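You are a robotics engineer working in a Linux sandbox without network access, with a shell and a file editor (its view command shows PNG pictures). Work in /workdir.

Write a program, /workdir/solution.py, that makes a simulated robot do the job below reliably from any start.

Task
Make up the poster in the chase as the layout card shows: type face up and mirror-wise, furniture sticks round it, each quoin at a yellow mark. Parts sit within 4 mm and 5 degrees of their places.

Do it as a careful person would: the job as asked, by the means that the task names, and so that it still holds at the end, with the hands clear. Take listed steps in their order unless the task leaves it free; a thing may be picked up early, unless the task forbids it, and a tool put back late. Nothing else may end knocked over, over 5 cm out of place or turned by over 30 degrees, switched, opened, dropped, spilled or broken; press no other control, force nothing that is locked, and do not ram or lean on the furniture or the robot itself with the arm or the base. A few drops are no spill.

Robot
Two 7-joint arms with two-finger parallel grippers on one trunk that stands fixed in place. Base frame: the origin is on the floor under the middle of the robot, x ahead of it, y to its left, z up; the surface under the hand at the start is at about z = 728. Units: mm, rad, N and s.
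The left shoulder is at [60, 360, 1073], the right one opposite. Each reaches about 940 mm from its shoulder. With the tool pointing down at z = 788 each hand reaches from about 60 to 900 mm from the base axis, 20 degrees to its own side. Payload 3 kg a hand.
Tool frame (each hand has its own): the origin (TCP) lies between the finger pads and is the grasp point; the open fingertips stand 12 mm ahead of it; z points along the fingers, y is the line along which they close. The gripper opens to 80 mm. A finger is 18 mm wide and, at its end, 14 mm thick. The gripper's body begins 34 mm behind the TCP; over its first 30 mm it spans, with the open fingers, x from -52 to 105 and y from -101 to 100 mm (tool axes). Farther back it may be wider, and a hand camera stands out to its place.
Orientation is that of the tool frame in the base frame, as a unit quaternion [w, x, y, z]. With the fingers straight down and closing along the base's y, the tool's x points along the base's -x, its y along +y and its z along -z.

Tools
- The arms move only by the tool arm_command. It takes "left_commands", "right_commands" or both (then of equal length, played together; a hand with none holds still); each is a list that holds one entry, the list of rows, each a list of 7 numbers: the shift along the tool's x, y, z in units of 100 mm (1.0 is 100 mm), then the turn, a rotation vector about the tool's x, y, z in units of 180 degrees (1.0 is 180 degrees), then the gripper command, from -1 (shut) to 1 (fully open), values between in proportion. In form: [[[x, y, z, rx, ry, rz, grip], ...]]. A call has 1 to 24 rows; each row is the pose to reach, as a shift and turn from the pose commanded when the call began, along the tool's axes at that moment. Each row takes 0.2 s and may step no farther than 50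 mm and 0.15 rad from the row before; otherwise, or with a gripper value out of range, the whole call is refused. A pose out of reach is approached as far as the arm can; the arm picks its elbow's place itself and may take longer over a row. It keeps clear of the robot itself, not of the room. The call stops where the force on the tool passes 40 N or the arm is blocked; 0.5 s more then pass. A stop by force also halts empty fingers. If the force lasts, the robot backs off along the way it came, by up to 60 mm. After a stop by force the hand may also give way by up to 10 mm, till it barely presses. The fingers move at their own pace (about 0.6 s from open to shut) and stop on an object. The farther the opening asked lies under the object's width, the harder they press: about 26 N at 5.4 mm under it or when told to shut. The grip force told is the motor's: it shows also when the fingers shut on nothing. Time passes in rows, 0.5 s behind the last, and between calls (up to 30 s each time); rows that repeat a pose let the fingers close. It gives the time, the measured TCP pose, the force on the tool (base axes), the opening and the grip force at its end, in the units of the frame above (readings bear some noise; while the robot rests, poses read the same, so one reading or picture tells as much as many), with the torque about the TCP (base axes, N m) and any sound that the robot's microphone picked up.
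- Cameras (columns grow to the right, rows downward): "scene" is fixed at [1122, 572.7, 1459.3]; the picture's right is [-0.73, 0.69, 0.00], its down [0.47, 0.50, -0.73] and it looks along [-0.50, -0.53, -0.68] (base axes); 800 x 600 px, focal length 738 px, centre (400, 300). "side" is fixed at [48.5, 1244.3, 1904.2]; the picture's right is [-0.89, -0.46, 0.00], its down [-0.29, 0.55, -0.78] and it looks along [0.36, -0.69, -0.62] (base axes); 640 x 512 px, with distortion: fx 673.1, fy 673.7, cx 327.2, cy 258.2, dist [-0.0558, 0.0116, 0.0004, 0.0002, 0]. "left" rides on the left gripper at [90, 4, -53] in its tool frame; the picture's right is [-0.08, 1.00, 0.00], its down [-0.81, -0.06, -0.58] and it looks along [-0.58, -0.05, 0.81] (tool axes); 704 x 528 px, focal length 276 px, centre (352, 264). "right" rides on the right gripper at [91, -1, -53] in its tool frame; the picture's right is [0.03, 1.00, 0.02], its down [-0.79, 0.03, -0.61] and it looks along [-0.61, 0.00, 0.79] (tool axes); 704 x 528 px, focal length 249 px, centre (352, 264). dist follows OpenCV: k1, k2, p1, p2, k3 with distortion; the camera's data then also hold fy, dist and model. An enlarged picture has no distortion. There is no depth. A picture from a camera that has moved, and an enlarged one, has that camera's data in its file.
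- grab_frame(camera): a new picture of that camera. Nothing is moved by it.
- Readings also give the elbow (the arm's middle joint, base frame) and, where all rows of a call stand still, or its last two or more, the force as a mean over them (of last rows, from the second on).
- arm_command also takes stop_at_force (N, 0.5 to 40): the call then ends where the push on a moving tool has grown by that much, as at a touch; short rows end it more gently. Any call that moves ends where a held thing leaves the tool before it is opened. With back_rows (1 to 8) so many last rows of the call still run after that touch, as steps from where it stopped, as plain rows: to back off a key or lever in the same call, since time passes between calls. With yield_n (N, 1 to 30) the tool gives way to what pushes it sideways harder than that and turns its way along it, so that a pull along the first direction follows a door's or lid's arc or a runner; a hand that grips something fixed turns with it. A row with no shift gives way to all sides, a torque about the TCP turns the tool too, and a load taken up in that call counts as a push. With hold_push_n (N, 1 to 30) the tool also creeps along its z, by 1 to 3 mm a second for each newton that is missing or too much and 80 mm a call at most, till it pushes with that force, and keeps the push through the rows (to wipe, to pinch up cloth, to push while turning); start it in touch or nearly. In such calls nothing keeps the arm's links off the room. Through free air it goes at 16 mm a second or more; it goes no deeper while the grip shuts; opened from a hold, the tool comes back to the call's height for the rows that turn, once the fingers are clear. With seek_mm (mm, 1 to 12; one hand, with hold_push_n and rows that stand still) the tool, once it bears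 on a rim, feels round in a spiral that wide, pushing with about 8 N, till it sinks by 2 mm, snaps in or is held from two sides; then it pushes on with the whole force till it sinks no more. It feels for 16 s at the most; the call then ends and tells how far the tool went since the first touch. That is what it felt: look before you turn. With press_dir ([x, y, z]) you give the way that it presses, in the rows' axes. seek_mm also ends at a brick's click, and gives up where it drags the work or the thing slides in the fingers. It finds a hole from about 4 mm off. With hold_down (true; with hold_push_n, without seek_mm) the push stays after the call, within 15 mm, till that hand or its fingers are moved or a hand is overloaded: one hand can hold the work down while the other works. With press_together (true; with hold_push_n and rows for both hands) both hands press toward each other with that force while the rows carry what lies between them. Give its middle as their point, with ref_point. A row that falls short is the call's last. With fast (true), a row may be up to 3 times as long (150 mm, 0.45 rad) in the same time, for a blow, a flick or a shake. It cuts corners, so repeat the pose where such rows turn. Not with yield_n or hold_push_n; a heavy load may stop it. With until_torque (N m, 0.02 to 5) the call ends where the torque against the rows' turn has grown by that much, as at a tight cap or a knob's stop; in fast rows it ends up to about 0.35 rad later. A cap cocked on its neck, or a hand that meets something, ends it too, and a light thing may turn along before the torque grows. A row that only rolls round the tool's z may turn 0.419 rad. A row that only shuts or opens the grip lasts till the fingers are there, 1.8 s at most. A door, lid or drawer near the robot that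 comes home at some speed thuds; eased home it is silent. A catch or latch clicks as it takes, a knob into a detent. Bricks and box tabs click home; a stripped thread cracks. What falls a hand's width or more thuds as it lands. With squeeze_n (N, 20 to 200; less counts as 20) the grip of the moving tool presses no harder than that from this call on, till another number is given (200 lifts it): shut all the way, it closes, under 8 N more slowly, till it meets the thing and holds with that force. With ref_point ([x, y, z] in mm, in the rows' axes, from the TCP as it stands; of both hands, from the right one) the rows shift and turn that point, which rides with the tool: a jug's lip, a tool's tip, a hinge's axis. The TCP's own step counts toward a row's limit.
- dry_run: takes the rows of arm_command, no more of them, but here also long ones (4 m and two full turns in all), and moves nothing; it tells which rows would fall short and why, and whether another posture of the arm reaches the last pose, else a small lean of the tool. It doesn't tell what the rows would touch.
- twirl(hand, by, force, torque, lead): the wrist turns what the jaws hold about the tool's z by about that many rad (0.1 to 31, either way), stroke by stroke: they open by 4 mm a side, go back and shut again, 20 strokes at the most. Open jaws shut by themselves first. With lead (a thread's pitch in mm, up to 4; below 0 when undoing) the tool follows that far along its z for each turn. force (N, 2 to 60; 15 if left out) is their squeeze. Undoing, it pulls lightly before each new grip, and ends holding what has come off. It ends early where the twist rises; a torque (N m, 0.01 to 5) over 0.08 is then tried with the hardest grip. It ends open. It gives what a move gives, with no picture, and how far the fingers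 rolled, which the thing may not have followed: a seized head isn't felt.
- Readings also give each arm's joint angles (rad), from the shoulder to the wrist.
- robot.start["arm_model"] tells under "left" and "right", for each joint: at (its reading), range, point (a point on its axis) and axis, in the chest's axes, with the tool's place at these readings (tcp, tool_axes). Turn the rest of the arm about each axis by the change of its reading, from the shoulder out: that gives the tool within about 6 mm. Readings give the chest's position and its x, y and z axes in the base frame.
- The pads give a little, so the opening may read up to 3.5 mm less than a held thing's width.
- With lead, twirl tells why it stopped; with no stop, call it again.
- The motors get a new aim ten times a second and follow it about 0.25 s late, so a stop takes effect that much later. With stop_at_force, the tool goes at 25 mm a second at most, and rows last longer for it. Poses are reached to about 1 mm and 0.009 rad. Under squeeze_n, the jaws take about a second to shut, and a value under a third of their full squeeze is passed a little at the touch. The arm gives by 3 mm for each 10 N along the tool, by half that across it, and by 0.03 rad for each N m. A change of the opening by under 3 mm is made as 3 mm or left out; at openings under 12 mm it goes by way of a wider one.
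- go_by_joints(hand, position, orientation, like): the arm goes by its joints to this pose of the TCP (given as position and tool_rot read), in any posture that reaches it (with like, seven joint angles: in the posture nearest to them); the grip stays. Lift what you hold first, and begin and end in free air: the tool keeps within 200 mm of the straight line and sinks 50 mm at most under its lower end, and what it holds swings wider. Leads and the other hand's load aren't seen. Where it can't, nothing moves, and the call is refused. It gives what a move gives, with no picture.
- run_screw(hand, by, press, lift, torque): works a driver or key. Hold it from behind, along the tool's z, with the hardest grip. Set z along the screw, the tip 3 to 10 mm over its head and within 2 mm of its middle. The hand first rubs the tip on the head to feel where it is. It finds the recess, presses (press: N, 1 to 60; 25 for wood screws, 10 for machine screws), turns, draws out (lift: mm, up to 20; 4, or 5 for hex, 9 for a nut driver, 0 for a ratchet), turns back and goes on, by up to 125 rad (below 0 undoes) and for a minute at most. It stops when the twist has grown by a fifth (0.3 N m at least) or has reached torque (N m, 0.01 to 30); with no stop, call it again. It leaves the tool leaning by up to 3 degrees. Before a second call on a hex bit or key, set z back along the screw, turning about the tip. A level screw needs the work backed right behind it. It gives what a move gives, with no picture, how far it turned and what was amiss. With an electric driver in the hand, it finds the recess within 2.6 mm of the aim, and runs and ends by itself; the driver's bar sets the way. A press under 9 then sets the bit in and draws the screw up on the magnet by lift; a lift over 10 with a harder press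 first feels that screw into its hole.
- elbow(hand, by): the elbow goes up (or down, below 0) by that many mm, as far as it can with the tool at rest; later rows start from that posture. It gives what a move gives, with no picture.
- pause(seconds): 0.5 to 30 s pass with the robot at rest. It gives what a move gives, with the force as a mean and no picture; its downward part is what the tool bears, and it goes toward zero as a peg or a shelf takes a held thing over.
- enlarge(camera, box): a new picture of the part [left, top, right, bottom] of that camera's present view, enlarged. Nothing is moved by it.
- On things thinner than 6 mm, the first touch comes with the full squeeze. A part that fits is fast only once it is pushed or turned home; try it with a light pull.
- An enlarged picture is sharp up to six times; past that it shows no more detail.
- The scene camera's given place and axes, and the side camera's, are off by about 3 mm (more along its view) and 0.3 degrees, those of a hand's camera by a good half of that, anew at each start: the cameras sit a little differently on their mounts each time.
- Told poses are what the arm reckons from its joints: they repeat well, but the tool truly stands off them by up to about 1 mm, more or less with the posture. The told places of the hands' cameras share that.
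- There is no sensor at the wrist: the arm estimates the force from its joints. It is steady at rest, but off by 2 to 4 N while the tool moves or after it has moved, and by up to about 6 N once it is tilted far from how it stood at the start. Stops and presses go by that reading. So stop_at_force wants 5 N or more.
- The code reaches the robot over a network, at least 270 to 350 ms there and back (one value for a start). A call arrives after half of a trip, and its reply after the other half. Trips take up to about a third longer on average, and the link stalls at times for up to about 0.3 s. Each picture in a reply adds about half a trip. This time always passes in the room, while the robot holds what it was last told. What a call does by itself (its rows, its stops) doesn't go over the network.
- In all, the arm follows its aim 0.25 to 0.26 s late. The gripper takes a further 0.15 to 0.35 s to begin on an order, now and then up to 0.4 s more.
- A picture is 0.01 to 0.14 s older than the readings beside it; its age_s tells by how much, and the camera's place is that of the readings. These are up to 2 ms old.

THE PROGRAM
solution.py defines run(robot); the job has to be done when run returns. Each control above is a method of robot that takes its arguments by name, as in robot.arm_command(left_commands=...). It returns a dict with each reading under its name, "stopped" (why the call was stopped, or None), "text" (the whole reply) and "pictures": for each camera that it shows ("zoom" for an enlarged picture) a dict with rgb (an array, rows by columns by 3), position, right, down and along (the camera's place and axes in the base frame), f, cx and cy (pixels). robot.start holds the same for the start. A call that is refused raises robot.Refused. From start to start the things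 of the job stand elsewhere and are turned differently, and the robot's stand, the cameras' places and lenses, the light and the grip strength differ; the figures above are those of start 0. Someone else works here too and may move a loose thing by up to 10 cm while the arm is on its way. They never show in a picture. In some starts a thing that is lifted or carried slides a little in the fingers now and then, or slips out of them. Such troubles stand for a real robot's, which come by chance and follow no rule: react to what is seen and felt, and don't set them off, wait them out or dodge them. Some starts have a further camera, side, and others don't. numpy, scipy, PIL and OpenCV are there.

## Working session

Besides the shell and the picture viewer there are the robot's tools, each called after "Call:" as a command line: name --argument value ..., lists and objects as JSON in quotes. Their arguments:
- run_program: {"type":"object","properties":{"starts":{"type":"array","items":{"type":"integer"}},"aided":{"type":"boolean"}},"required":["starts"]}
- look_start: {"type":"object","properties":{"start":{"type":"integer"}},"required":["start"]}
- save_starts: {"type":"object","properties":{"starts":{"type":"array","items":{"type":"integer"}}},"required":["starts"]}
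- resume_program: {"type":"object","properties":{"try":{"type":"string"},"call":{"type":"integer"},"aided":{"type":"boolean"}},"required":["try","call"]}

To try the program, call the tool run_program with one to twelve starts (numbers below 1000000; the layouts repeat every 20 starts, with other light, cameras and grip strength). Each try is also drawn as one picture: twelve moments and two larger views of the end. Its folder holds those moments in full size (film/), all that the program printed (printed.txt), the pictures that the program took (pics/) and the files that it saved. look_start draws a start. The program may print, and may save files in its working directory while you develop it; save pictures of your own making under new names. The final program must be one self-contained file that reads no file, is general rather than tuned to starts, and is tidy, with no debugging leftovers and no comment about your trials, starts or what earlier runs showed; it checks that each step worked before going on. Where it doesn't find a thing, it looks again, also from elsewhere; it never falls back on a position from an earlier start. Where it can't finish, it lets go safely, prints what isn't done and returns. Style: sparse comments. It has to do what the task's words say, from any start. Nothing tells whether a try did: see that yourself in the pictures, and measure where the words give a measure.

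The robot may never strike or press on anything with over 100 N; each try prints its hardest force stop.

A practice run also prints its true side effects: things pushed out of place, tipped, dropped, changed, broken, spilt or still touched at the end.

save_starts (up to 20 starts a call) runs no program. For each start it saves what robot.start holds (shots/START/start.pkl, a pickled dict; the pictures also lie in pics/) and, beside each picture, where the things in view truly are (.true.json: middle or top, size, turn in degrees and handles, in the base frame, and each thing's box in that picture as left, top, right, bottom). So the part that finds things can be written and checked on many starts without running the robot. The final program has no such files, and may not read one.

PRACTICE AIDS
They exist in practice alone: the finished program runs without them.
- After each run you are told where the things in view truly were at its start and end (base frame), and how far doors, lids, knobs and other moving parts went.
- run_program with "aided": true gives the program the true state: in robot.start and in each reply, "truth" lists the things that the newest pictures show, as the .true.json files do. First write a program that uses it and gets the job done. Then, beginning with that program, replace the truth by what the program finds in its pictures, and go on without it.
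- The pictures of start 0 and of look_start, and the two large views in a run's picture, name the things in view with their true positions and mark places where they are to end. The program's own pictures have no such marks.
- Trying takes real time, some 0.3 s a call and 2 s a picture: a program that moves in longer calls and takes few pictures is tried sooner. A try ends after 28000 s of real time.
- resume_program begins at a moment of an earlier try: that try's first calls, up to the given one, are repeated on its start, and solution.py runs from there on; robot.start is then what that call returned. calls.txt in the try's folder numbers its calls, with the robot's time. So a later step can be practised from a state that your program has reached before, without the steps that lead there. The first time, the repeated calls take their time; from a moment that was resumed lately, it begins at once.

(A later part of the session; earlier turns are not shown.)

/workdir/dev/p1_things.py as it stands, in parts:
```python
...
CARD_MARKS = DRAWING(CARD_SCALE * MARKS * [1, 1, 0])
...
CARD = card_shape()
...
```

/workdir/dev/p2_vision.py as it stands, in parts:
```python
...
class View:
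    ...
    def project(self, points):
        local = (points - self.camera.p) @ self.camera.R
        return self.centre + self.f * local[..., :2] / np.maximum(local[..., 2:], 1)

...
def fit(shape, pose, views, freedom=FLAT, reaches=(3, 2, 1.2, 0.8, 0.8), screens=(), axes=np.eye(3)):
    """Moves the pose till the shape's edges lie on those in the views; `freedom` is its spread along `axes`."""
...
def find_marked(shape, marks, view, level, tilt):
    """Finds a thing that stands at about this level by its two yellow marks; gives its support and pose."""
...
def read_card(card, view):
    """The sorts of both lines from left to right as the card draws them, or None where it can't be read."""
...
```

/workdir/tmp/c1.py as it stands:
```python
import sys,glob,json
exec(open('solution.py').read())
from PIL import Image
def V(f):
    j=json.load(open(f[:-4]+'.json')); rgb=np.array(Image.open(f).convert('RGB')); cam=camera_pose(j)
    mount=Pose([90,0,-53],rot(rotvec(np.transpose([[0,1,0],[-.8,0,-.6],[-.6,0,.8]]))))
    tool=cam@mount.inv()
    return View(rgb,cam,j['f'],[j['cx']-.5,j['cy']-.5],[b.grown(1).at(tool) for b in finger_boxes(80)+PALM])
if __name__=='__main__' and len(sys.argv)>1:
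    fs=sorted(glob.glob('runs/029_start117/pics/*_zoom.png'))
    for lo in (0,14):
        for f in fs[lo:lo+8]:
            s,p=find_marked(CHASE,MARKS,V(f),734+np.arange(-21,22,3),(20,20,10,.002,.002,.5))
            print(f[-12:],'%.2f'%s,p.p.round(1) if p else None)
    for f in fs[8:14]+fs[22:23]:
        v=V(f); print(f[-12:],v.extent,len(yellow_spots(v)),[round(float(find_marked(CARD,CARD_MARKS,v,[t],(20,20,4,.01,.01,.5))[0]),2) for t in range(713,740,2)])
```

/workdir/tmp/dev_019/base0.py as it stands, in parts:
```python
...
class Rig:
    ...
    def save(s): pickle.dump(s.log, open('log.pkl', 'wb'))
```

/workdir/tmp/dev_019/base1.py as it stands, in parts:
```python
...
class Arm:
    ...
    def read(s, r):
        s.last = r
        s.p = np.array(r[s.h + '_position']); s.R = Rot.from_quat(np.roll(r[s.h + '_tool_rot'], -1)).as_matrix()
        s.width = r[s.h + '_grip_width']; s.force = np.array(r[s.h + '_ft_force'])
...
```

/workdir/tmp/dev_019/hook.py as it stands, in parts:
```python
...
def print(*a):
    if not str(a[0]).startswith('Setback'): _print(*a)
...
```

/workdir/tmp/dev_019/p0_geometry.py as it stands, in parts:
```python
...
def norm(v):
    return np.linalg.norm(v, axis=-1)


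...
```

View /workdir/tmp/mont.png

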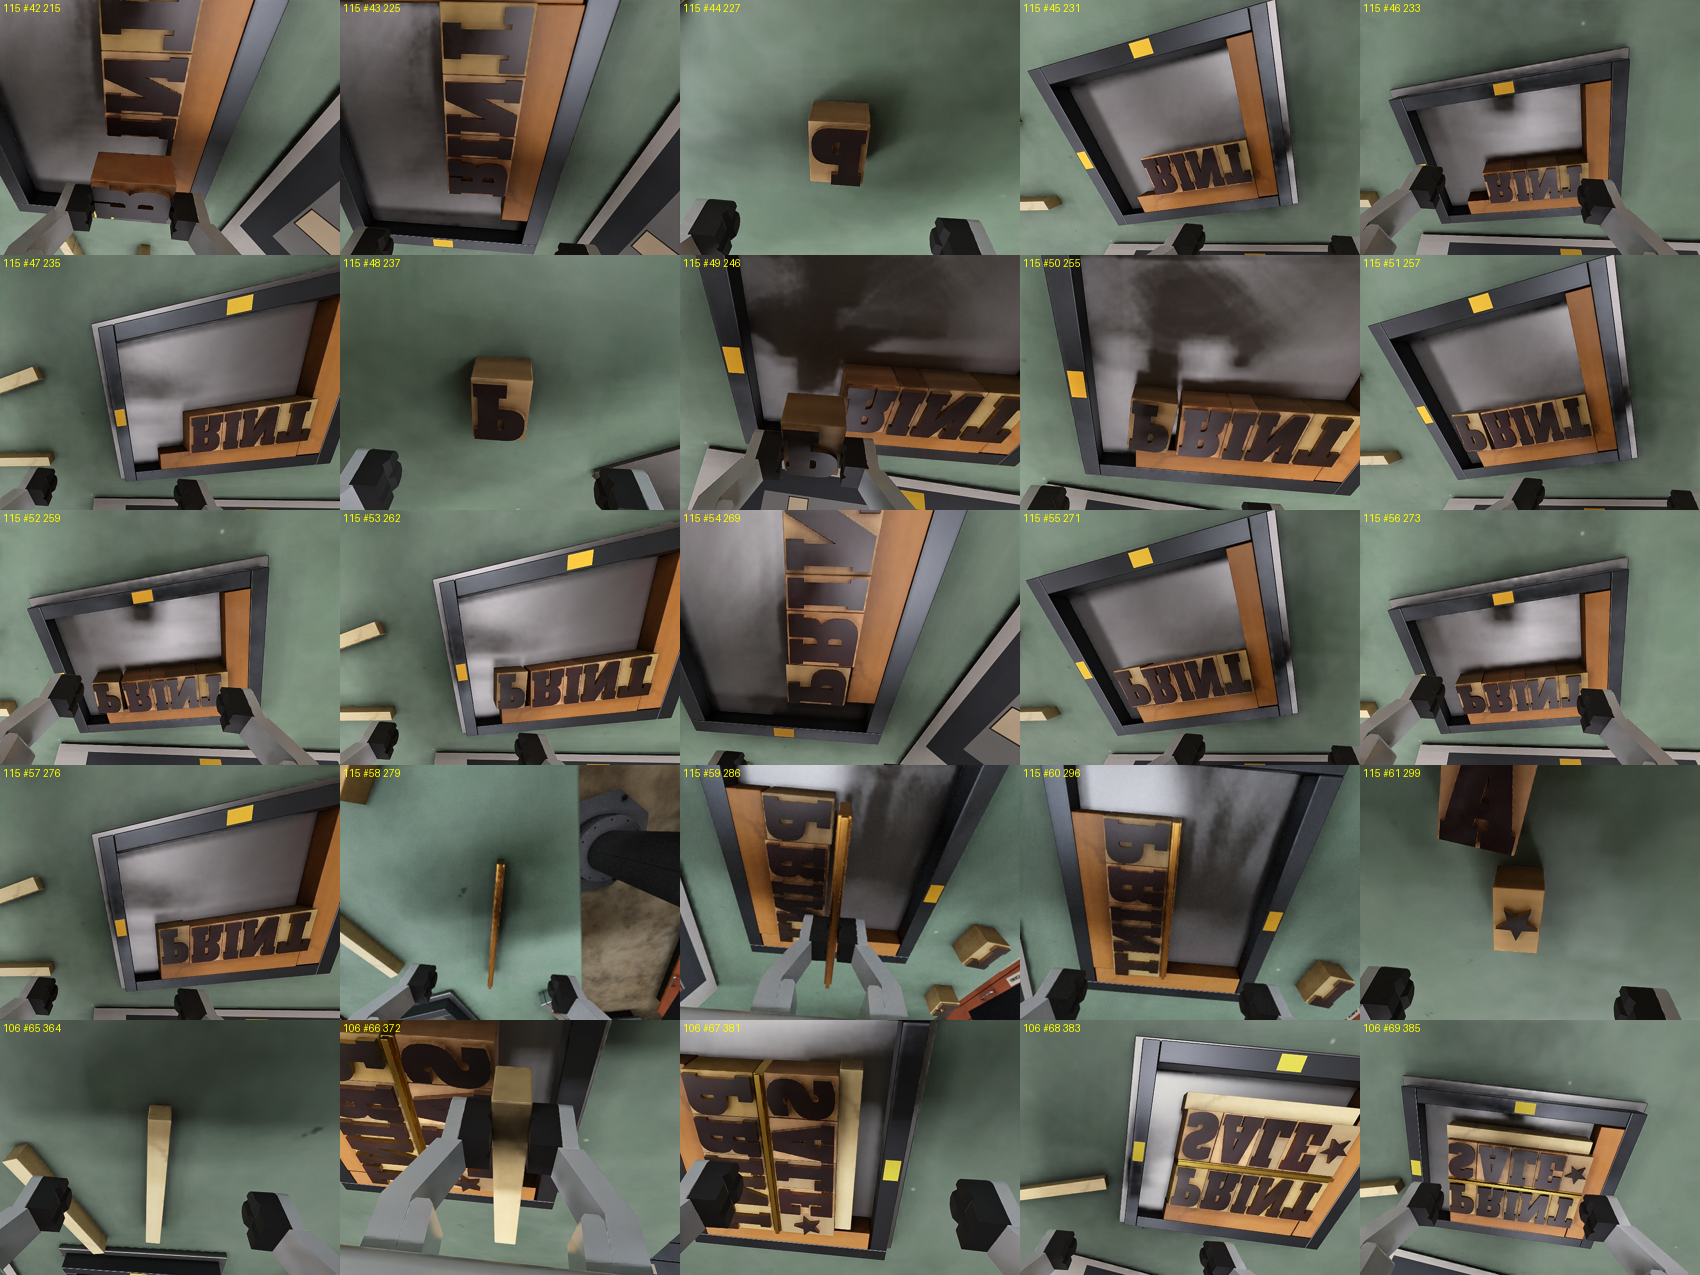

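```bash
cd /workdir && sed -n 19,32p runs/029_start113/calls.txt | tr '\n' ';'; echo; cat > tmp/c3.py <<'E'
exec(open('tmp/c1.py').read().split("if __name__")[0])
seen=set(); R=collections.defaultdict(list)
for d in sorted(glob.glob('runs/0[12]*_start*'),reverse=True):
    st=d.split('start')[1]
    fs=sorted(glob.glob(d+'/pics/*_zoom.png'))
    if st in seen or len(fs)<14 or int(fs[0][-12:-9])>8: continue
    seen.add(st); n=[int(f[-12:-9]) for f in fs]; k=next(i for i in range(8,30) if n[i+1]==n[i]+1)
    s,p=find_marked(CARD,CARD_MARKS,V(fs[k]),728,.01); v=V(fs[k+1]); c=fit(CARD,p,[v],(2,2,2,.005,.005,.01))
    ok=read_card(c,v)==[['T','N','I','R','P'],['star','E','L','A','S']]
    if k!=8 or s<.7 or not ok: print(st,k,round(s,2),ok)
    R[int(st)%20].append(c)
E=[]
for l,cs in sorted(R.items()):
    m=np.median([c.p for c in cs],0); e=[(c.p-m)[:2]@c.R[:2,1] for c in cs]; E+=e
print(len(E),np.std(E),np.sort(np.round(E,1))[[0,1,2,-3,-2,-1]])
E
python3 tmp/c3.py
```

```text
19 33.5 s enlarge;20 36.8 s arm_command;21 37.1 s enlarge;22 39.6 s arm_command;23 39.9 s enlarge;24 43.0 s arm_command;25 43.3 s enlarge;26 43.9 s enlarge;27 47.2 s arm_command;28 47.5 s enlarge;29 51.6 s arm_command;30 51.9 s enlarge;31 56.0 s arm_command;32 56.3 s enlarge;
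117 22 0.87 True
113 10 0.88 True
83 6.037976057102247 [-52.2  -5.7  -5.    4.3   4.3   4.5]
```

```bash
cd /workdir && sed -i 's/R\[int(st)%20\].append(c)/c.st,c.v,c.s=st,v,support(CARD,c,[v]); R[int(st)%20].append(c)/' tmp/c3.py && cat >> tmp/c3.py <<'E'
for l,cs in R.items():
    m=np.median([c.p for c in cs],0)
    if max(norm((c.p-m)[:2]) for c in cs)>15:
        ims=[]
        for c in cs:
            print(c.st,c.p.round(0),round(c.yaw*57.3),round(c.s,2)); im=c.v.rgb.copy()
            for u in c.v.project(c(CARD.points)): cv2.circle(im,tuple(int(round(x)) for x in u),2,(0,255,255),-1)
            ims.append(cv2.resize(im,(420,300)))
        Image.fromarray(np.hstack(ims)).save('tmp/cardchk.png')
E
python3 tmp/c3.py
```

```text
117 22 0.87 True
113 10 0.88 True
83 6.037976057102247 [-52.2  -5.7  -5.    4.3   4.3   4.5]
990002 [841.  41. 723.] -93 0.85
102 [842.  43. 730.] -93 0.81
82 [841.  43. 728.] -93 0.85
62 [842.  44. 722.] -93 0.83
2 [791.  87. 733.] -93 0.84
22 [842.  40. 724.] -93 0.82
119 [811.  53. 736.] -99 0.83
99 [801. -46. 737.] -99 0.82
19 [801. -45. 735.] -99 0.74
```

View /workdir/tmp/cardchk.png

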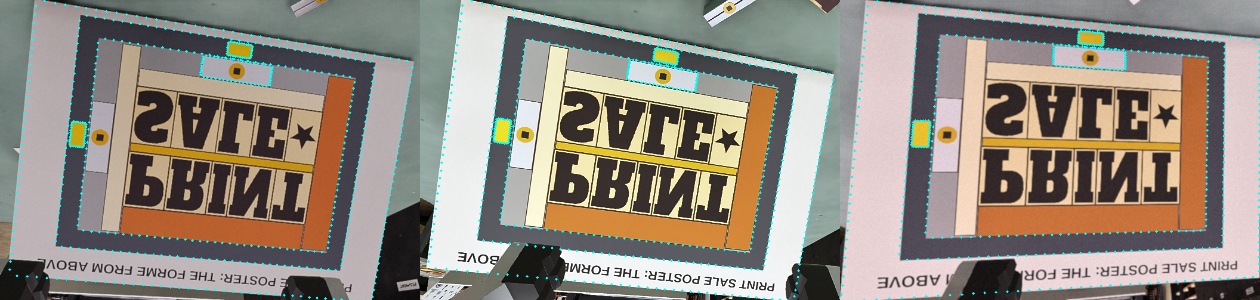

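```bash
cd /workdir && python3 - <<'E'
import glob
from PIL import Image, ImageDraw
ds=[sorted(glob.glob('runs/0[12]*_start%d'%s))[-1] for s in (119,99,2,102)]
M=Image.new('RGB',(1600,600))
for i,d in enumerate(ds):
    fs=sorted(glob.glob(d+'/film/*.png'))
    for j,f in enumerate((fs[0],fs[-1])):
        im=Image.open(f).convert('RGB').resize((400,300)); ImageDraw.Draw(im).text((3,3),d[5:]+' '+f.split('/')[-1],fill=(255,255,0)); M.paste(im,(400*i,300*j))
M.save('tmp/cardmove.png')
E
```

```text
(no output)
```

View /workdir/tmp/cardmove.png

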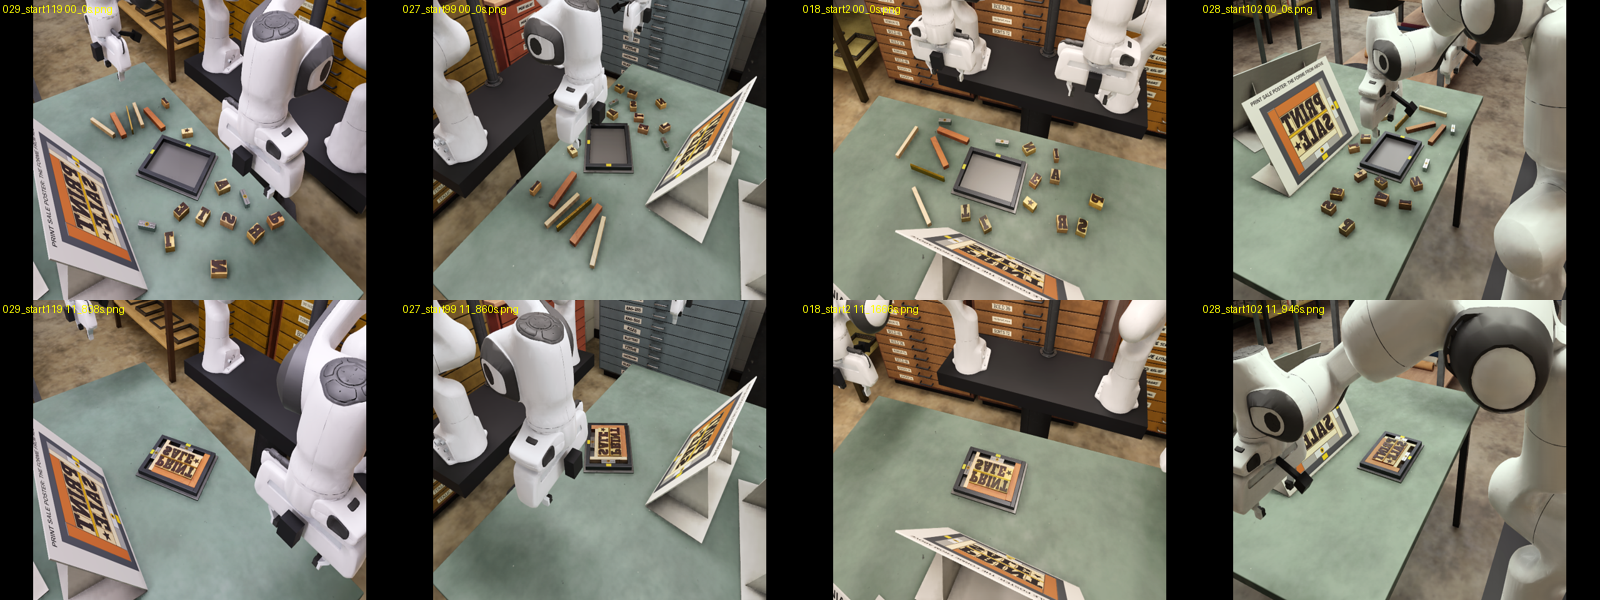

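Call:
run_program --starts '[217,1213,2215,3306,4405,15502,26610,37719,48801,59914,161016,272118]'

```text
start 217: the program ran to its end; ended at 825 s after 372 calls; force stops 0; side effects: none; picture: runs/030_start217/film.png
truly, at the start (base frame, mm): wide furniture stick middle [760.0, -219.0, 744.0], turned -70.0 degrees; wide furniture stick middle [501.0, -211.0, 744.0], turned 84.0 degrees; poster letter t middle [555.0, 383.0, 747.0], turned -163.0 degrees; poster letter n middle [755.0, -85.0, 747.0], turned 175.0 degrees; poster letter i middle [693.0, 193.0, 747.0], turned 106.0 degrees; poster letter r middle [711.0, 251.0, 747.0], turned -171.0 degrees; poster letter p middle [436.0, 213.0, 747.0], turned -114.0 degrees; star ornament middle [460.0, -133.0, 747.0], turned 72.0 degrees; poster letter e middle [571.0, 226.0, 747.0], turned -94.0 degrees; poster letter l middle [541.0, 168.0, 747.0], turned 116.0 degrees; poster letter a middle [450.0, 400.0, 747.0], turned 155.0 degrees; poster letter s middle [561.0, -383.0, 747.0], turned -139.0 degrees; thick brass rule middle [577.0, -207.0, 747.0], turned 101.0 degrees; narrow furniture stick middle [647.0, -188.0, 744.0], turned -66.0 degrees; narrow furniture stick middle [695.0, -224.0, 744.0], turned 111.0 degrees; poster quoin middle [432.0, 85.0, 744.0], turned -51.0 degrees
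truly, at the end (base frame, mm): wide furniture stick middle [672.0, 27.0, 750.0], turned 96.0 degrees; wide furniture stick middle [604.0, 101.0, 750.0], turned 6.0 degrees; poster letter t middle [634.0, 79.0, 753.0], turned -84.0 degrees; poster letter n middle [638.0, 48.0, 753.0], turned -84.0 degrees; poster letter i middle [640.0, 24.0, 753.0], turned 96.0 degrees; poster letter r middle [643.0, 0.0, 753.0], turned -84.0 degrees; poster letter p middle [646.0, -30.0, 753.0], turned -84.0 degrees; star ornament middle [586.0, 76.0, 753.0], turned -84.0 degrees; poster letter e middle [589.0, 51.0, 753.0], turned -84.0 degrees; poster letter l middle [592.0, 24.0, 753.0], turned -84.0 degrees; poster letter a middle [595.0, -5.0, 753.0], turned -84.0 degrees; poster letter s middle [598.0, -36.0, 753.0], turned -84.0 degrees; thick brass rule middle [616.0, 21.0, 753.0], turned 96.0 degrees; narrow furniture stick middle [565.0, 16.0, 750.0], turned 96.0 degrees; narrow furniture stick middle [619.0, -55.0, 750.0], turned -174.0 degrees; poster quoin middle [551.0, 14.0, 750.0], turned 96.0 degrees
The forme is made up.

start 1213: the program ran to its end; ended at 866 s after 394 calls; force stops 0; side effects: none; picture: runs/030_start1213/film.png
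truly, at the start (base frame, mm): wide furniture stick middle [733.0, -202.0, 745.0], turned -84.0 degrees; wide furniture stick middle [553.0, -229.0, 745.0], turned -95.0 degrees; poster letter t middle [797.0, 164.0, 749.0], turned -46.0 degrees; poster letter n middle [708.0, 430.0, 749.0], turned -83.0 degrees; poster letter i middle [812.0, 253.0, 749.0], turned 1.0 degrees; poster letter r middle [509.0, -333.0, 749.0], turned 83.0 degrees; poster letter p middle [669.0, 319.0, 749.0], turned 136.0 degrees; star ornament middle [504.0, 298.0, 749.0], turned -61.0 degrees; poster letter e middle [603.0, 204.0, 749.0], turned 78.0 degrees; poster letter l middle [576.0, 339.0, 749.0], turned 101.0 degrees; poster letter a middle [725.0, 276.0, 749.0], turned 150.0 degrees; poster letter s middle [509.0, 116.0, 749.0], turned 105.0 degrees; thick brass rule middle [474.0, -176.0, 749.0], turned -75.0 degrees; narrow furniture stick middle [686.0, -253.0, 745.0], turned -92.0 degrees; narrow furniture stick middle [610.0, -189.0, 745.0], turned -97.0 degrees; poster quoin middle [474.0, -29.0, 746.0], turned -101.0 degrees
truly, at the end (base frame, mm): wide furniture stick middle [740.0, 65.0, 751.0], turned 106.0 degrees; wide furniture stick middle [660.0, 125.0, 751.0], turned -164.0 degrees; poster letter t middle [694.0, 109.0, 755.0], turned -74.0 degrees; poster letter n middle [703.0, 79.0, 755.0], turned -74.0 degrees; poster letter i middle [709.0, 56.0, 755.0], turned -74.0 degrees; poster letter r middle [716.0, 33.0, 755.0], turned -74.0 degrees; poster letter p middle [725.0, 4.0, 755.0], turned -74.0 degrees; star ornament middle [647.0, 98.0, 755.0], turned -74.0 degrees; poster letter e middle [654.0, 73.0, 755.0], turned -74.0 degrees; poster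 letter l middle [662.0, 48.0, 755.0], turned -74.0 degrees; poster letter a middle [670.0, 20.0, 755.0], turned -74.0 degrees; poster letter s middle [679.0, -10.0, 755.0], turned -74.0 degrees; thick brass rule middle [686.0, 49.0, 755.0], turned 106.0 degrees; narrow furniture stick middle [703.0, -25.0, 751.0], turned -164.0 degrees; narrow furniture stick middle [637.0, 35.0, 751.0], turned -74.0 degrees; poster quoin middle [708.0, -40.0, 752.0], turned 17.0 degrees
The forme is made up.

start 2215: the program ran to its end; ended at 1764 s after 670 calls; force stops 0; side effects: none; picture: runs/030_start2215/film.png
truly, at the start (base frame, mm): wide furniture stick middle [811.0, -91.0, 733.0], turned 123.0 degrees; wide furniture stick middle [558.0, -122.0, 733.0], turned 88.0 degrees; poster letter t middle [464.0, 310.0, 736.0], turned -162.0 degrees; poster letter n middle [643.0, 335.0, 736.0], turned 173.0 degrees; poster letter i middle [563.0, 309.0, 736.0], turned -84.0 degrees; poster letter r middle [506.0, 392.0, 736.0], turned 90.0 degrees; poster letter p middle [704.0, 508.0, 736.0], turned 152.0 degrees; star ornament middle [462.0, 476.0, 736.0], turned -101.0 degrees; poster letter e middle [404.0, 303.0, 736.0], turned -167.0 degrees; poster letter l middle [444.0, 173.0, 736.0], turned -178.0 degrees; poster letter a middle [400.0, 474.0, 736.0], turned 68.0 degrees; poster letter s middle [533.0, -246.0, 736.0], turned -54.0 degrees; thick brass rule middle [472.0, -100.0, 736.0], turned 74.0 degrees; narrow furniture stick middle [715.0, -130.0, 733.0], turned 96.0 degrees; narrow furniture stick middle [624.0, -129.0, 733.0], turned 110.0 degrees; poster quoin middle [416.0, 39.0, 733.0], turned 119.0 degrees
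truly, at the end (base frame, mm): wide furniture stick middle [677.0, 144.0, 739.0], turned -77.0 degrees; wide furniture stick middle [601.0, 209.0, 739.0], turned 13.0 degrees; poster letter t middle [634.0, 191.0, 742.0], turned -77.0 degrees; poster letter n middle [641.0, 161.0, 742.0], turned -77.0 degrees; poster letter i middle [646.0, 137.0, 742.0], turned 103.0 degrees; poster letter r middle [651.0, 114.0, 742.0], turned -77.0 degrees; poster letter p middle [658.0, 84.0, 742.0], turned -77.0 degrees; star ornament middle [587.0, 183.0, 742.0], turned -77.0 degrees; poster letter e middle [592.0, 158.0, 742.0], turned -77.0 degrees; poster letter l middle [598.0, 132.0, 742.0], turned -77.0 degrees; poster letter a middle [604.0, 103.0, 742.0], turned -77.0 degrees; poster letter s middle [611.0, 73.0, 742.0], turned -77.0 degrees; thick brass rule middle [623.0, 132.0, 742.0], turned 103.0 degrees; narrow furniture stick middle [634.0, 56.0, 739.0], turned -168.0 degrees; narrow furniture stick middle [572.0, 121.0, 739.0], turned 103.0 degrees; poster quoin middle [470.0, 74.0, 733.0], turned 122.0 degrees
Setback: stopped in row 9 (left hand): the held thing left the tool; the commanded pose is now the measured one
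Setback: no way to take hold of the quoin
Setback: no way to take hold of the quoin
Setback: no way to take hold of the quoin
Setback: no way to take hold of the quoin
Setback: no way to take hold of the quoin
Setback: stopped in row 5 (left hand): the held thing left the tool; the commanded pose is now the measured one
Setback: the quoin does not go down
Setback: the quoin does not go down
Setback: stopped in row 15 (right hand): the held thing left the tool; the commanded pose is now the measured one
Setback: the part slipped
Setback: no room for the fingers at the quoin
Not done: right quoin

start 3306: the program ran to its end; ended at 929 s after 413 calls; force stops 0; side effects: none; picture: runs/030_start3306/film.png
truly, at the start (base frame, mm): wide furniture stick middle [702.0, -196.0, 742.0], turned -80.0 degrees; wide furniture stick middle [591.0, -244.0, 742.0], turned -88.0 degrees; poster letter t middle [559.0, 224.0, 745.0], turned -60.0 degrees; poster letter n middle [541.0, 423.0, 745.0], turned 96.0 degrees; poster letter i middle [776.0, 261.0, 745.0], turned -94.0 degrees; poster letter r middle [849.0, 292.0, 745.0], turned -162.0 degrees; poster letter p middle [680.0, 325.0, 745.0], turned 87.0 degrees; star ornament middle [634.0, 427.0, 745.0], turned -146.0 degrees; poster letter e middle [630.0, 203.0, 745.0], turned 0.0 degrees; poster letter l middle [432.0, 197.0, 745.0], turned -13.0 degrees; poster letter a middle [690.0, 229.0, 745.0], turned -132.0 degrees; poster letter s middle [406.0, -218.0, 745.0], turned -34.0 degrees; thick brass rule middle [496.0, -178.0, 745.0], turned 92.0 degrees; narrow furniture stick middle [551.0, -193.0, 742.0], turned -98.0 degrees; narrow furniture stick middle [633.0, -168.0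, 742.0], turned 101.0 degrees; poster quoin middle [387.0, -49.0, 742.0], turned -136.0 degrees
truly, at the end (base frame, mm): wide furniture stick middle [650.0, 37.0, 748.0], turned -94.0 degrees; wide furniture stick middle [596.0, 121.0, 748.0], turned -4.0 degrees; poster letter t middle [623.0, 94.0, 751.0], turned -94.0 degrees; poster letter n middle [621.0, 63.0, 751.0], turned -94.0 degrees; poster letter i middle [619.0, 39.0, 751.0], turned 86.0 degrees; poster letter r middle [617.0, 15.0, 751.0], turned -94.0 degrees; poster letter p middle [615.0, -15.0, 751.0], turned -94.0 degrees; star ornament middle [575.0, 100.0, 751.0], turned -94.0 degrees; poster letter e middle [573.0, 75.0, 751.0], turned -94.0 degrees; poster letter l middle [572.0, 48.0, 751.0], turned -94.0 degrees; poster letter a middle [570.0, 19.0, 751.0], turned -94.0 degrees; poster letter s middle [567.0, -12.0, 751.0], turned -94.0 degrees; thick brass rule middle [595.0, 41.0, 751.0], turned -94.0 degrees; narrow furniture stick middle [544.0, 45.0, 748.0], turned -94.0 degrees; narrow furniture stick middle [584.0, -35.0, 748.0], turned 176.0 degrees; poster quoin middle [584.0, -49.0, 748.0], turned -5.0 degrees
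Setback: stopped in row 16 (right hand): the held thing left the tool; the commanded pose is now the measured one
Setback: the S has moved
The forme is made up.

start 4405: the program ran to its end; ended at 804 s after 368 calls; force stops 0; side effects: none; picture: runs/030_start4405/film.png
truly, at the start (base frame, mm): wide furniture stick middle [612.0, -258.0, 735.0], turned 110.0 degrees; wide furniture stick middle [563.0, -309.0, 735.0], turned 91.0 degrees; poster letter t middle [640.0, 208.0, 739.0], turned 76.0 degrees; poster letter n middle [783.0, 262.0, 739.0], turned -41.0 degrees; poster letter i middle [521.0, 266.0, 739.0], turned 86.0 degrees; poster letter r middle [602.0, 288.0, 739.0], turned 32.0 degrees; poster letter p middle [750.0, 178.0, 739.0], turned -2.0 degrees; star ornament middle [442.0, -241.0, 739.0], turned 20.0 degrees; poster letter e middle [519.0, 422.0, 739.0], turned -126.0 degrees; poster letter l middle [438.0, 326.0, 739.0], turned 114.0 degrees; poster letter a middle [452.0, -164.0, 739.0], turned 66.0 degrees; poster letter s middle [436.0, 234.0, 739.0], turned -92.0 degrees; thick brass rule middle [770.0, 1.0, 739.0], turned -62.0 degrees; narrow furniture stick middle [755.0, -164.0, 735.0], turned 90.0 degrees; narrow furniture stick middle [691.0, -256.0, 735.0], turned 82.0 degrees; poster quoin middle [488.0, 358.0, 736.0], turned 159.0 degrees
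truly, at the end (base frame, mm): wide furniture stick middle [658.0, -6.0, 741.0], turned 104.0 degrees; wide furniture stick middle [580.0, 58.0, 741.0], turned 14.0 degrees; poster letter t middle [614.0, 41.0, 745.0], turned -76.0 degrees; poster letter n middle [621.0, 10.0, 745.0], turned -76.0 degrees; poster letter i middle [627.0, -13.0, 745.0], turned -76.0 degrees; poster letter r middle [633.0, -36.0, 745.0], turned -76.0 degrees; poster letter p middle [640.0, -66.0, 745.0], turned -76.0 degrees; star ornament middle [567.0, 31.0, 745.0], turned -76.0 degrees; poster letter e middle [573.0, 7.0, 745.0], turned -76.0 degrees; poster letter l middle [579.0, -19.0, 745.0], turned -76.0 degrees; poster letter a middle [586.0, -48.0, 745.0], turned -76.0 degrees; poster letter s middle [594.0, -78.0, 745.0], turned -76.0 degrees; thick brass rule middle [604.0, -19.0, 745.0], turned -76.0 degrees; narrow furniture stick middle [617.0, -94.0, 741.0], turned 14.0 degrees; narrow furniture stick middle [554.0, -31.0, 741.0], turned 104.0 degrees; poster quoin middle [540.0, -35.0, 742.0], turned 104.0 degrees
The forme is made up.

start 15502: the program ran to its end; ended at 834 s after 391 calls; force stops 0; side effects: none; picture: runs/030_start15502/film.png
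truly, at the start (base frame, mm): wide furniture stick middle [520.0, -302.0, 747.0], turned -94.0 degrees; wide furniture stick middle [605.0, -319.0, 747.0], turned -131.0 degrees; poster letter t middle [775.0, -133.0, 751.0], turned -63.0 degrees; poster letter n middle [481.0, 4.0, 751.0], turned 47.0 degrees; poster letter i middle [474.0, 108.0, 751.0], turned -71.0 degrees; poster letter r middle [704.0, 173.0, 751.0], turned 106.0 degrees; poster letter p middle [598.0, 271.0, 751.0], turned 172.0 degrees; star ornament middle [680.0, 61.0, 751.0], turned 160.0 degrees; poster letter e middle [595.0, 58.0, 751.0], turned -108.0 degrees; poster letter l middle [786.0, -59.0, 751.0], turned -43.0 degrees; poster letter a middle [556.0, 122.0, 751.0], turned 96.0 degrees; poster letter s middle [694.0, 235.0, 751.0], turned -94.0 degrees; thick brass rule middle [695.0, -321.0, 751.0], turned 88.0 degrees; narrow furniture stick middle [802.0, -283.0, 747.0], turned -128.0 degrees; narrow furniture stick middle [606.0, -461.0, 747.0], turned -1.0 degrees; poster quoin middle [488.0, -103.0, 748.0], turned 99.0 degrees
truly, at the end (base frame, mm): wide furniture stick middle [629.0, -13.0, 753.0], turned 2.0 degrees; wide furniture stick middle [693.0, -91.0, 753.0], turned -88.0 degrees; poster letter t middle [659.0, -37.0, 757.0], turned -88.0 degrees; poster letter n middle [660.0, -68.0, 757.0], turned -88.0 degrees; poster letter i middle [661.0, -92.0, 757.0], turned -88.0 degrees; poster letter r middle [662.0, -116.0, 757.0], turned -88.0 degrees; poster letter p middle [663.0, -146.0, 757.0], turned -88.0 degrees; star ornament middle [611.0, -36.0, 757.0], turned -88.0 degrees; poster letter e middle [612.0, -61.0, 757.0], turned -88.0 degrees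; poster letter l middle [613.0, -88.0, 757.0], turned -88.0 degrees; poster letter a middle [614.0, -117.0, 757.0], turned -88.0 degrees; poster letter s middle [615.0, -148.0, 757.0], turned -88.0 degrees; thick brass rule middle [637.0, -93.0, 757.0], turned 92.0 degrees; narrow furniture stick middle [635.0, -169.0, 753.0], turned -178.0 degrees; narrow furniture stick middle [586.0, -95.0, 753.0], turned 92.0 degrees; poster quoin middle [636.0, -184.0, 754.0], turned 2.0 degrees
Setback: no room for the fingers at the L
Setback: the A has moved
The forme is made up.

start 26610: the program ran to its end; ended at 937 s after 431 calls; force stops 1, the hardest at 40 N; side effects: none; picture: runs/030_start26610/film.png
truly, at the start (base frame, mm): wide furniture stick middle [734.0, -128.0, 732.0], turned -83.0 degrees; wide furniture stick middle [650.0, -173.0, 732.0], turned -113.0 degrees; poster letter t middle [554.0, -355.0, 736.0], turned 154.0 degrees; poster letter n middle [460.0, 255.0, 736.0], turned -116.0 degrees; poster letter i middle [717.0, 269.0, 736.0], turned 51.0 degrees; poster letter r middle [562.0, 319.0, 736.0], turned 61.0 degrees; poster letter p middle [589.0, 428.0, 736.0], turned -9.0 degrees; star ornament middle [552.0, 247.0, 736.0], turned 68.0 degrees; poster letter e middle [457.0, 315.0, 736.0], turned 2.0 degrees; poster letter l middle [648.0, 202.0, 736.0], turned 65.0 degrees; poster letter a middle [466.0, 459.0, 736.0], turned -11.0 degrees; poster letter s middle [444.0, 25.0, 736.0], turned -13.0 degrees; thick brass rule middle [595.0, -188.0, 736.0], turned -94.0 degrees; narrow furniture stick middle [542.0, -232.0, 732.0], turned -90.0 degrees; narrow furniture stick middle [425.0, -199.0, 732.0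], turned -92.0 degrees; poster quoin middle [417.0, -66.0, 733.0], turned -157.0 degrees
truly, at the end (base frame, mm): wide furniture stick middle [654.0, 43.0, 738.0], turned 87.0 degrees; wide furniture stick middle [599.0, 126.0, 738.0], turned -3.0 degrees; poster letter t middle [626.0, 100.0, 742.0], turned -93.0 degrees; poster letter n middle [624.0, 69.0, 742.0], turned -93.0 degrees; poster letter i middle [623.0, 44.0, 742.0], turned -93.0 degrees; poster letter r middle [621.0, 21.0, 742.0], turned -93.0 degrees; poster letter p middle [620.0, -10.0, 742.0], turned -93.0 degrees; star ornament middle [578.0, 105.0, 742.0], turned -93.0 degrees; poster letter e middle [577.0, 79.0, 742.0], turned -93.0 degrees; poster letter l middle [575.0, 53.0, 742.0], turned -93.0 degrees; poster letter a middle [573.0, 24.0, 742.0], turned -93.0 degrees; poster letter s middle [572.0, -7.0, 742.0], turned -93.0 degrees; thick brass rule middle [599.0, 46.0, 742.0], turned -93.0 degrees; narrow furniture stick middle [589.0, -30.0, 738.0], turned 177.0 degrees; narrow furniture stick middle [547.0, 49.0, 738.0], turned -93.0 degrees; poster quoin middle [532.0, 49.0, 739.0], turned 87.0 degrees
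Setback: no room for the fingers at the wide
Setback: no room for the fingers at the wide
The forme is made up.

start 37719: the program ran to its end; ended at 851 s after 388 calls; force stops 1, the hardest at 40 N; side effects: none; picture: runs/030_start37719/film.png
truly, at the start (base frame, mm): wide furniture stick middle [506.0, -236.0, 742.0], turned -91.0 degrees; wide furniture stick middle [636.0, -299.0, 742.0], turned -98.0 degrees; poster letter t middle [610.0, 205.0, 746.0], turned 110.0 degrees; poster letter n middle [667.0, 342.0, 746.0], turned -129.0 degrees; poster letter i middle [421.0, -280.0, 746.0], turned -3.0 degrees; poster letter r middle [523.0, 340.0, 746.0], turned 90.0 degrees; poster letter p middle [449.0, 351.0, 746.0], turned -106.0 degrees; star ornament middle [448.0, -88.0, 746.0], turned 62.0 degrees; poster letter e middle [651.0, 151.0, 746.0], turned 96.0 degrees; poster letter l middle [730.0, 202.0, 746.0], turned -30.0 degrees; poster letter a middle [497.0, 169.0, 746.0], turned 75.0 degrees; poster letter s middle [559.0, 263.0, 746.0], turned 26.0 degrees; thick brass rule middle [587.0, -292.0, 746.0], turned -109.0 degrees; narrow furniture stick middle [545.0, -297.0, 742.0], turned -105.0 degrees; narrow furniture stick middle [690.0, -325.0, 742.0], turned -77.0 degrees; poster quoin middle [468.0, 242.0, 743.0], turned 66.0 degrees
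truly, at the end (base frame, mm): wide furniture stick middle [520.0, 79.0, 748.0], turned -152.0 degrees; wide furniture stick middle [610.0, 36.0, 748.0], turned 118.0 degrees; poster letter t middle [556.0, 70.0, 752.0], turned -62.0 degrees; poster letter n middle [570.0, 43.0, 752.0], turned -62.0 degrees; poster letter i middle [582.0, 21.0, 752.0], turned 118.0 degrees; poster letter r middle [593.0, 0.0, 752.0], turned -62.0 degrees; poster letter p middle [607.0, -27.0, 752.0], turned -62.0 degrees; star ornament middle [512.0, 50.0, 752.0], turned -62.0 degrees; poster letter e middle [524.0, 27.0, 752.0], turned -62.0 degrees; poster letter l middle [536.0, 4.0, 752.0], turned -62.0 degrees; poster letter a middle [550.0, -22.0, 752.0], turned -62.0 degrees; poster letter s middle [564.0, -50.0, 752.0], turned -62.0 degrees; thick brass rule middle [560.0, 10.0, 752.0], turned -62.0 degrees; narrow furniture stick middle [515.0, -14.0, 748.0], turned -62.0 degrees; narrow furniture stick middle [591.0, -60.0, 748.0], turned -153.0 degrees; poster quoin middle [501.0, -21.0, 749.0], turned -62.0 degrees
Setback: the wide has moved
Setback: no room for the fingers at the quoin
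The forme is made up.

start 48801: the program ran to its end; ended at 869 s after 401 calls; force stops 0; side effects: none; picture: runs/030_start48801/film.png
truly, at the start (base frame, mm): wide furniture stick middle [678.0, -263.0, 748.0], turned 153.0 degrees; wide furniture stick middle [667.0, -180.0, 748.0], turned 159.0 degrees; poster letter t middle [516.0, 246.0, 752.0], turned 110.0 degrees; poster letter n middle [663.0, 184.0, 752.0], turned -152.0 degrees; poster letter i middle [676.0, 247.0, 752.0], turned 28.0 degrees; poster letter r middle [440.0, -164.0, 752.0], turned -110.0 degrees; poster letter p middle [427.0, 311.0, 752.0], turned 74.0 degrees; star ornament middle [627.0, 251.0, 752.0], turned 7.0 degrees; poster letter e middle [501.0, 175.0, 752.0], turned 69.0 degrees; poster letter l middle [425.0, 181.0, 752.0], turned 82.0 degrees; poster letter a middle [561.0, 167.0, 752.0], turned 3.0 degrees; poster letter s middle [500.0, 313.0, 752.0], turned -20.0 degrees; thick brass rule middle [576.0, -265.0, 752.0], turned -85.0 degrees; narrow furniture stick middle [521.0, -291.0, 748.0], turned -91.0 degrees; narrow furniture stick middle [473.0, -231.0, 748.0], turned -104.0 degrees; poster quoin middle [582.0, 359.0, 748.0], turned -12.0 degrees
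truly, at the end (base frame, mm): wide furniture stick middle [579.0, 82.0, 754.0], turned -2.0 degrees; wide furniture stick middle [635.0, 0.0, 754.0], turned 88.0 degrees; poster letter t middle [606.0, 56.0, 758.0], turned -92.0 degrees; poster letter n middle [605.0, 25.0, 758.0], turned -92.0 degrees; poster letter i middle [604.0, 1.0, 758.0], turned -92.0 degrees; poster letter r middle [603.0, -23.0, 758.0], turned -92.0 degrees; poster letter p middle [601.0, -53.0, 758.0], turned -92.0 degrees; star ornament middle [558.0, 61.0, 758.0], turned -92.0 degrees; poster letter e middle [557.0, 35.0, 758.0], turned -92.0 degrees; poster letter l middle [556.0, 9.0, 758.0], turned -92.0 degrees; poster letter a middle [555.0, -21.0, 758.0], turned -92.0 degrees; poster letter s middle [553.0, -52.0, 758.0], turned -92.0 degrees; thick brass rule middle [580.0, 2.0, 758.0], turned 88.0 degrees; narrow furniture stick middle [571.0, -74.0, 754.0], turned 178.0 degrees; narrow furniture stick middle [528.0, 5.0, 754.0], turned -92.0 degrees; poster quoin middle [571.0, -89.0, 754.0], turned -3.0 degrees
Setback: the T has moved
The forme is made up.

start 59914: the program ran to its end; ended at 897 s after 420 calls; force stops 0; side effects: none; picture: runs/030_start59914/film.png
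truly, at the start (base frame, mm): wide furniture stick middle [782.0, -352.0, 732.0], turned -101.0 degrees; wide furniture stick middle [683.0, -334.0, 732.0], turned -87.0 degrees; poster letter t middle [764.0, 146.0, 736.0], turned -98.0 degrees; poster letter n middle [565.0, 137.0, 736.0], turned -136.0 degrees; poster letter i middle [537.0, 350.0, 736.0], turned -96.0 degrees; poster letter r middle [812.0, 209.0, 736.0], turned -68.0 degrees; poster letter p middle [768.0, 312.0, 736.0], turned 171.0 degrees; star ornament middle [545.0, -58.0, 736.0], turned 85.0 degrees; poster letter e middle [602.0, 314.0, 736.0], turned 55.0 degrees; poster letter l middle [557.0, 59.0, 736.0], turned 5.0 degrees; poster letter a middle [676.0, 124.0, 736.0], turned -56.0 degrees; poster letter s middle [701.0, 190.0, 736.0], turned -99.0 degrees; thick brass rule middle [516.0, -222.0, 736.0], turned 56.0 degrees; narrow furniture stick middle [824.0, 10.0, 732.0], turned 94.0 degrees; narrow furniture stick middle [591.0, -299.0, 732.0], turned -98.0 degrees; poster quoin middle [672.0, 297.0, 732.0], turned 109.0 degrees
truly, at the end (base frame, mm): wide furniture stick middle [739.0, -59.0, 738.0], turned 84.0 degrees; wide furniture stick middle [689.0, 27.0, 738.0], turned -6.0 degrees; poster letter t middle [714.0, -1.0, 742.0], turned -96.0 degrees; poster letter n middle [711.0, -32.0, 742.0], turned -96.0 degrees; poster letter i middle [708.0, -56.0, 742.0], turned -96.0 degrees; poster letter r middle [706.0, -79.0, 742.0], turned -96.0 degrees; poster letter p middle [703.0, -110.0, 742.0], turned -96.0 degrees; star ornament middle [666.0, 7.0, 742.0], turned -96.0 degrees; poster letter e middle [664.0, -19.0, 742.0], turned -96.0 degrees; poster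 letter l middle [661.0, -45.0, 742.0], turned -96.0 degrees; poster letter a middle [658.0, -75.0, 742.0], turned -96.0 degrees; poster letter s middle [655.0, -105.0, 742.0], turned -96.0 degrees; thick brass rule middle [684.0, -53.0, 742.0], turned 84.0 degrees; narrow furniture stick middle [671.0, -128.0, 738.0], turned 174.0 degrees; narrow furniture stick middle [633.0, -48.0, 738.0], turned -96.0 degrees; poster quoin middle [671.0, -143.0, 738.0], turned -6.0 degrees
The forme is made up.

start 161016: the program ran to its end; ended at 883 s after 397 calls; force stops 0; side effects: none; picture: runs/030_start161016/film.png
truly, at the start (base frame, mm): wide furniture stick middle [619.0, -370.0, 730.0], turned 105.0 degrees; wide furniture stick middle [678.0, -329.0, 730.0], turned -85.0 degrees; poster letter t middle [545.0, 103.0, 733.0], turned 98.0 degrees; poster letter n middle [453.0, -142.0, 733.0], turned -156.0 degrees; poster letter i middle [686.0, 58.0, 733.0], turned 157.0 degrees; poster letter r middle [603.0, 249.0, 733.0], turned -153.0 degrees; poster letter p middle [524.0, 303.0, 733.0], turned 164.0 degrees; star ornament middle [572.0, 167.0, 733.0], turned -110.0 degrees; poster letter e middle [523.0, 234.0, 733.0], turned 71.0 degrees; poster letter l middle [766.0, -10.0, 733.0], turned 143.0 degrees; poster letter a middle [449.0, -307.0, 733.0], turned -64.0 degrees; poster letter s middle [481.0, -415.0, 733.0], turned 7.0 degrees; thick brass rule middle [510.0, -283.0, 733.0], turned -76.0 degrees; narrow furniture stick middle [557.0, -328.0, 730.0], turned -100.0 degrees; narrow furniture stick middle [731.0, -368.0, 730.0], turned 93.0 degrees; poster quoin middle [698.0, 190.0, 730.0], turned -65.0 degrees
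truly, at the end (base frame, mm): wide furniture stick middle [620.0, -14.0, 736.0], turned 177.0 degrees; wide furniture stick middle [677.0, -97.0, 736.0], turned -93.0 degrees; poster letter t middle [648.0, -41.0, 739.0], turned -93.0 degrees; poster letter n middle [646.0, -72.0, 739.0], turned -93.0 degrees; poster letter i middle [645.0, -96.0, 739.0], turned 87.0 degrees; poster letter r middle [644.0, -120.0, 739.0], turned -93.0 degrees; poster letter p middle [643.0, -150.0, 739.0], turned -93.0 degrees; star ornament middle [600.0, -36.0, 739.0], turned -93.0 degrees; poster letter e middle [599.0, -61.0, 739.0], turned -93.0 degrees; poster letter l middle [598.0, -88.0, 739.0], turned -93.0 degrees; poster letter a middle [596.0, -117.0, 739.0], turned -93.0 degrees; poster letter s middle [595.0, -148.0, 739.0], turned -93.0 degrees; thick brass rule middle [621.0, -95.0, 739.0], turned 87.0 degrees; narrow furniture stick middle [570.0, -92.0, 736.0], turned -92.0 degrees; narrow furniture stick middle [612.0, -170.0, 736.0], turned -3.0 degrees; poster quoin middle [613.0, -186.0, 736.0], turned 177.0 degrees
Setback: the wide has moved
The forme is made up.

start 272118: the program ran to its end; ended at 925 s after 420 calls; force stops 0; side effects: none; picture: runs/030_start272118/film.png
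truly, at the start (base frame, mm): wide furniture stick middle [781.0, -110.0, 747.0], turned -78.0 degrees; wide furniture stick middle [626.0, -118.0, 747.0], turned 99.0 degrees; poster letter t middle [553.0, 288.0, 751.0], turned -93.0 degrees; poster letter n middle [442.0, 34.0, 751.0], turned 112.0 degrees; poster letter i middle [447.0, -109.0, 751.0], turned 158.0 degrees; poster letter r middle [537.0, 449.0, 751.0], turned -3.0 degrees; poster letter p middle [753.0, 342.0, 751.0], turned -19.0 degrees; star ornament middle [666.0, 354.0, 751.0], turned 62.0 degrees; poster letter e middle [586.0, 361.0, 751.0], turned -74.0 degrees; poster letter l middle [703.0, 419.0, 751.0], turned -53.0 degrees; poster letter a middle [403.0, 334.0, 751.0], turned 29.0 degrees; poster letter s middle [539.0, 520.0, 751.0], turned -73.0 degrees; thick brass rule middle [570.0, -122.0, 751.0], turned 115.0 degrees; narrow furniture stick middle [662.0, -66.0, 747.0], turned -87.0 degrees; narrow furniture stick middle [525.0, -128.0, 747.0], turned -75.0 degrees; poster quoin middle [464.0, 432.0, 747.0], turned -89.0 degrees
truly, at the end (base frame, mm): wide furniture stick middle [586.0, 215.0, 753.0], turned -175.0 degrees; wide furniture stick middle [654.0, 141.0, 753.0], turned -85.0 degrees; poster letter t middle [617.0, 193.0, 757.0], turned -85.0 degrees; poster letter n middle [620.0, 162.0, 757.0], turned -85.0 degrees; poster letter i middle [622.0, 138.0, 757.0], turned 95.0 degrees; poster letter r middle [625.0, 114.0, 757.0], turned -85.0 degrees; poster letter p middle [627.0, 84.0, 757.0], turned -85.0 degrees; star ornament middle [569.0, 191.0, 757.0], turned -85.0 degrees; poster letter e middle [572.0, 166.0, 757.0], turned -85.0 degrees; poster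 letter l middle [574.0, 139.0, 757.0], turned -85.0 degrees; poster letter a middle [577.0, 110.0, 757.0], turned -85.0 degrees; poster letter s middle [580.0, 79.0, 757.0], turned -85.0 degrees; thick brass rule middle [599.0, 136.0, 757.0], turned 95.0 degrees; narrow furniture stick middle [600.0, 59.0, 753.0], turned -175.0 degrees; narrow furniture stick middle [547.0, 131.0, 753.0], turned 95.0 degrees; poster quoin middle [602.0, 45.0, 753.0], turned -174.0 degrees
Setback: the part slipped
The forme is made up.
```

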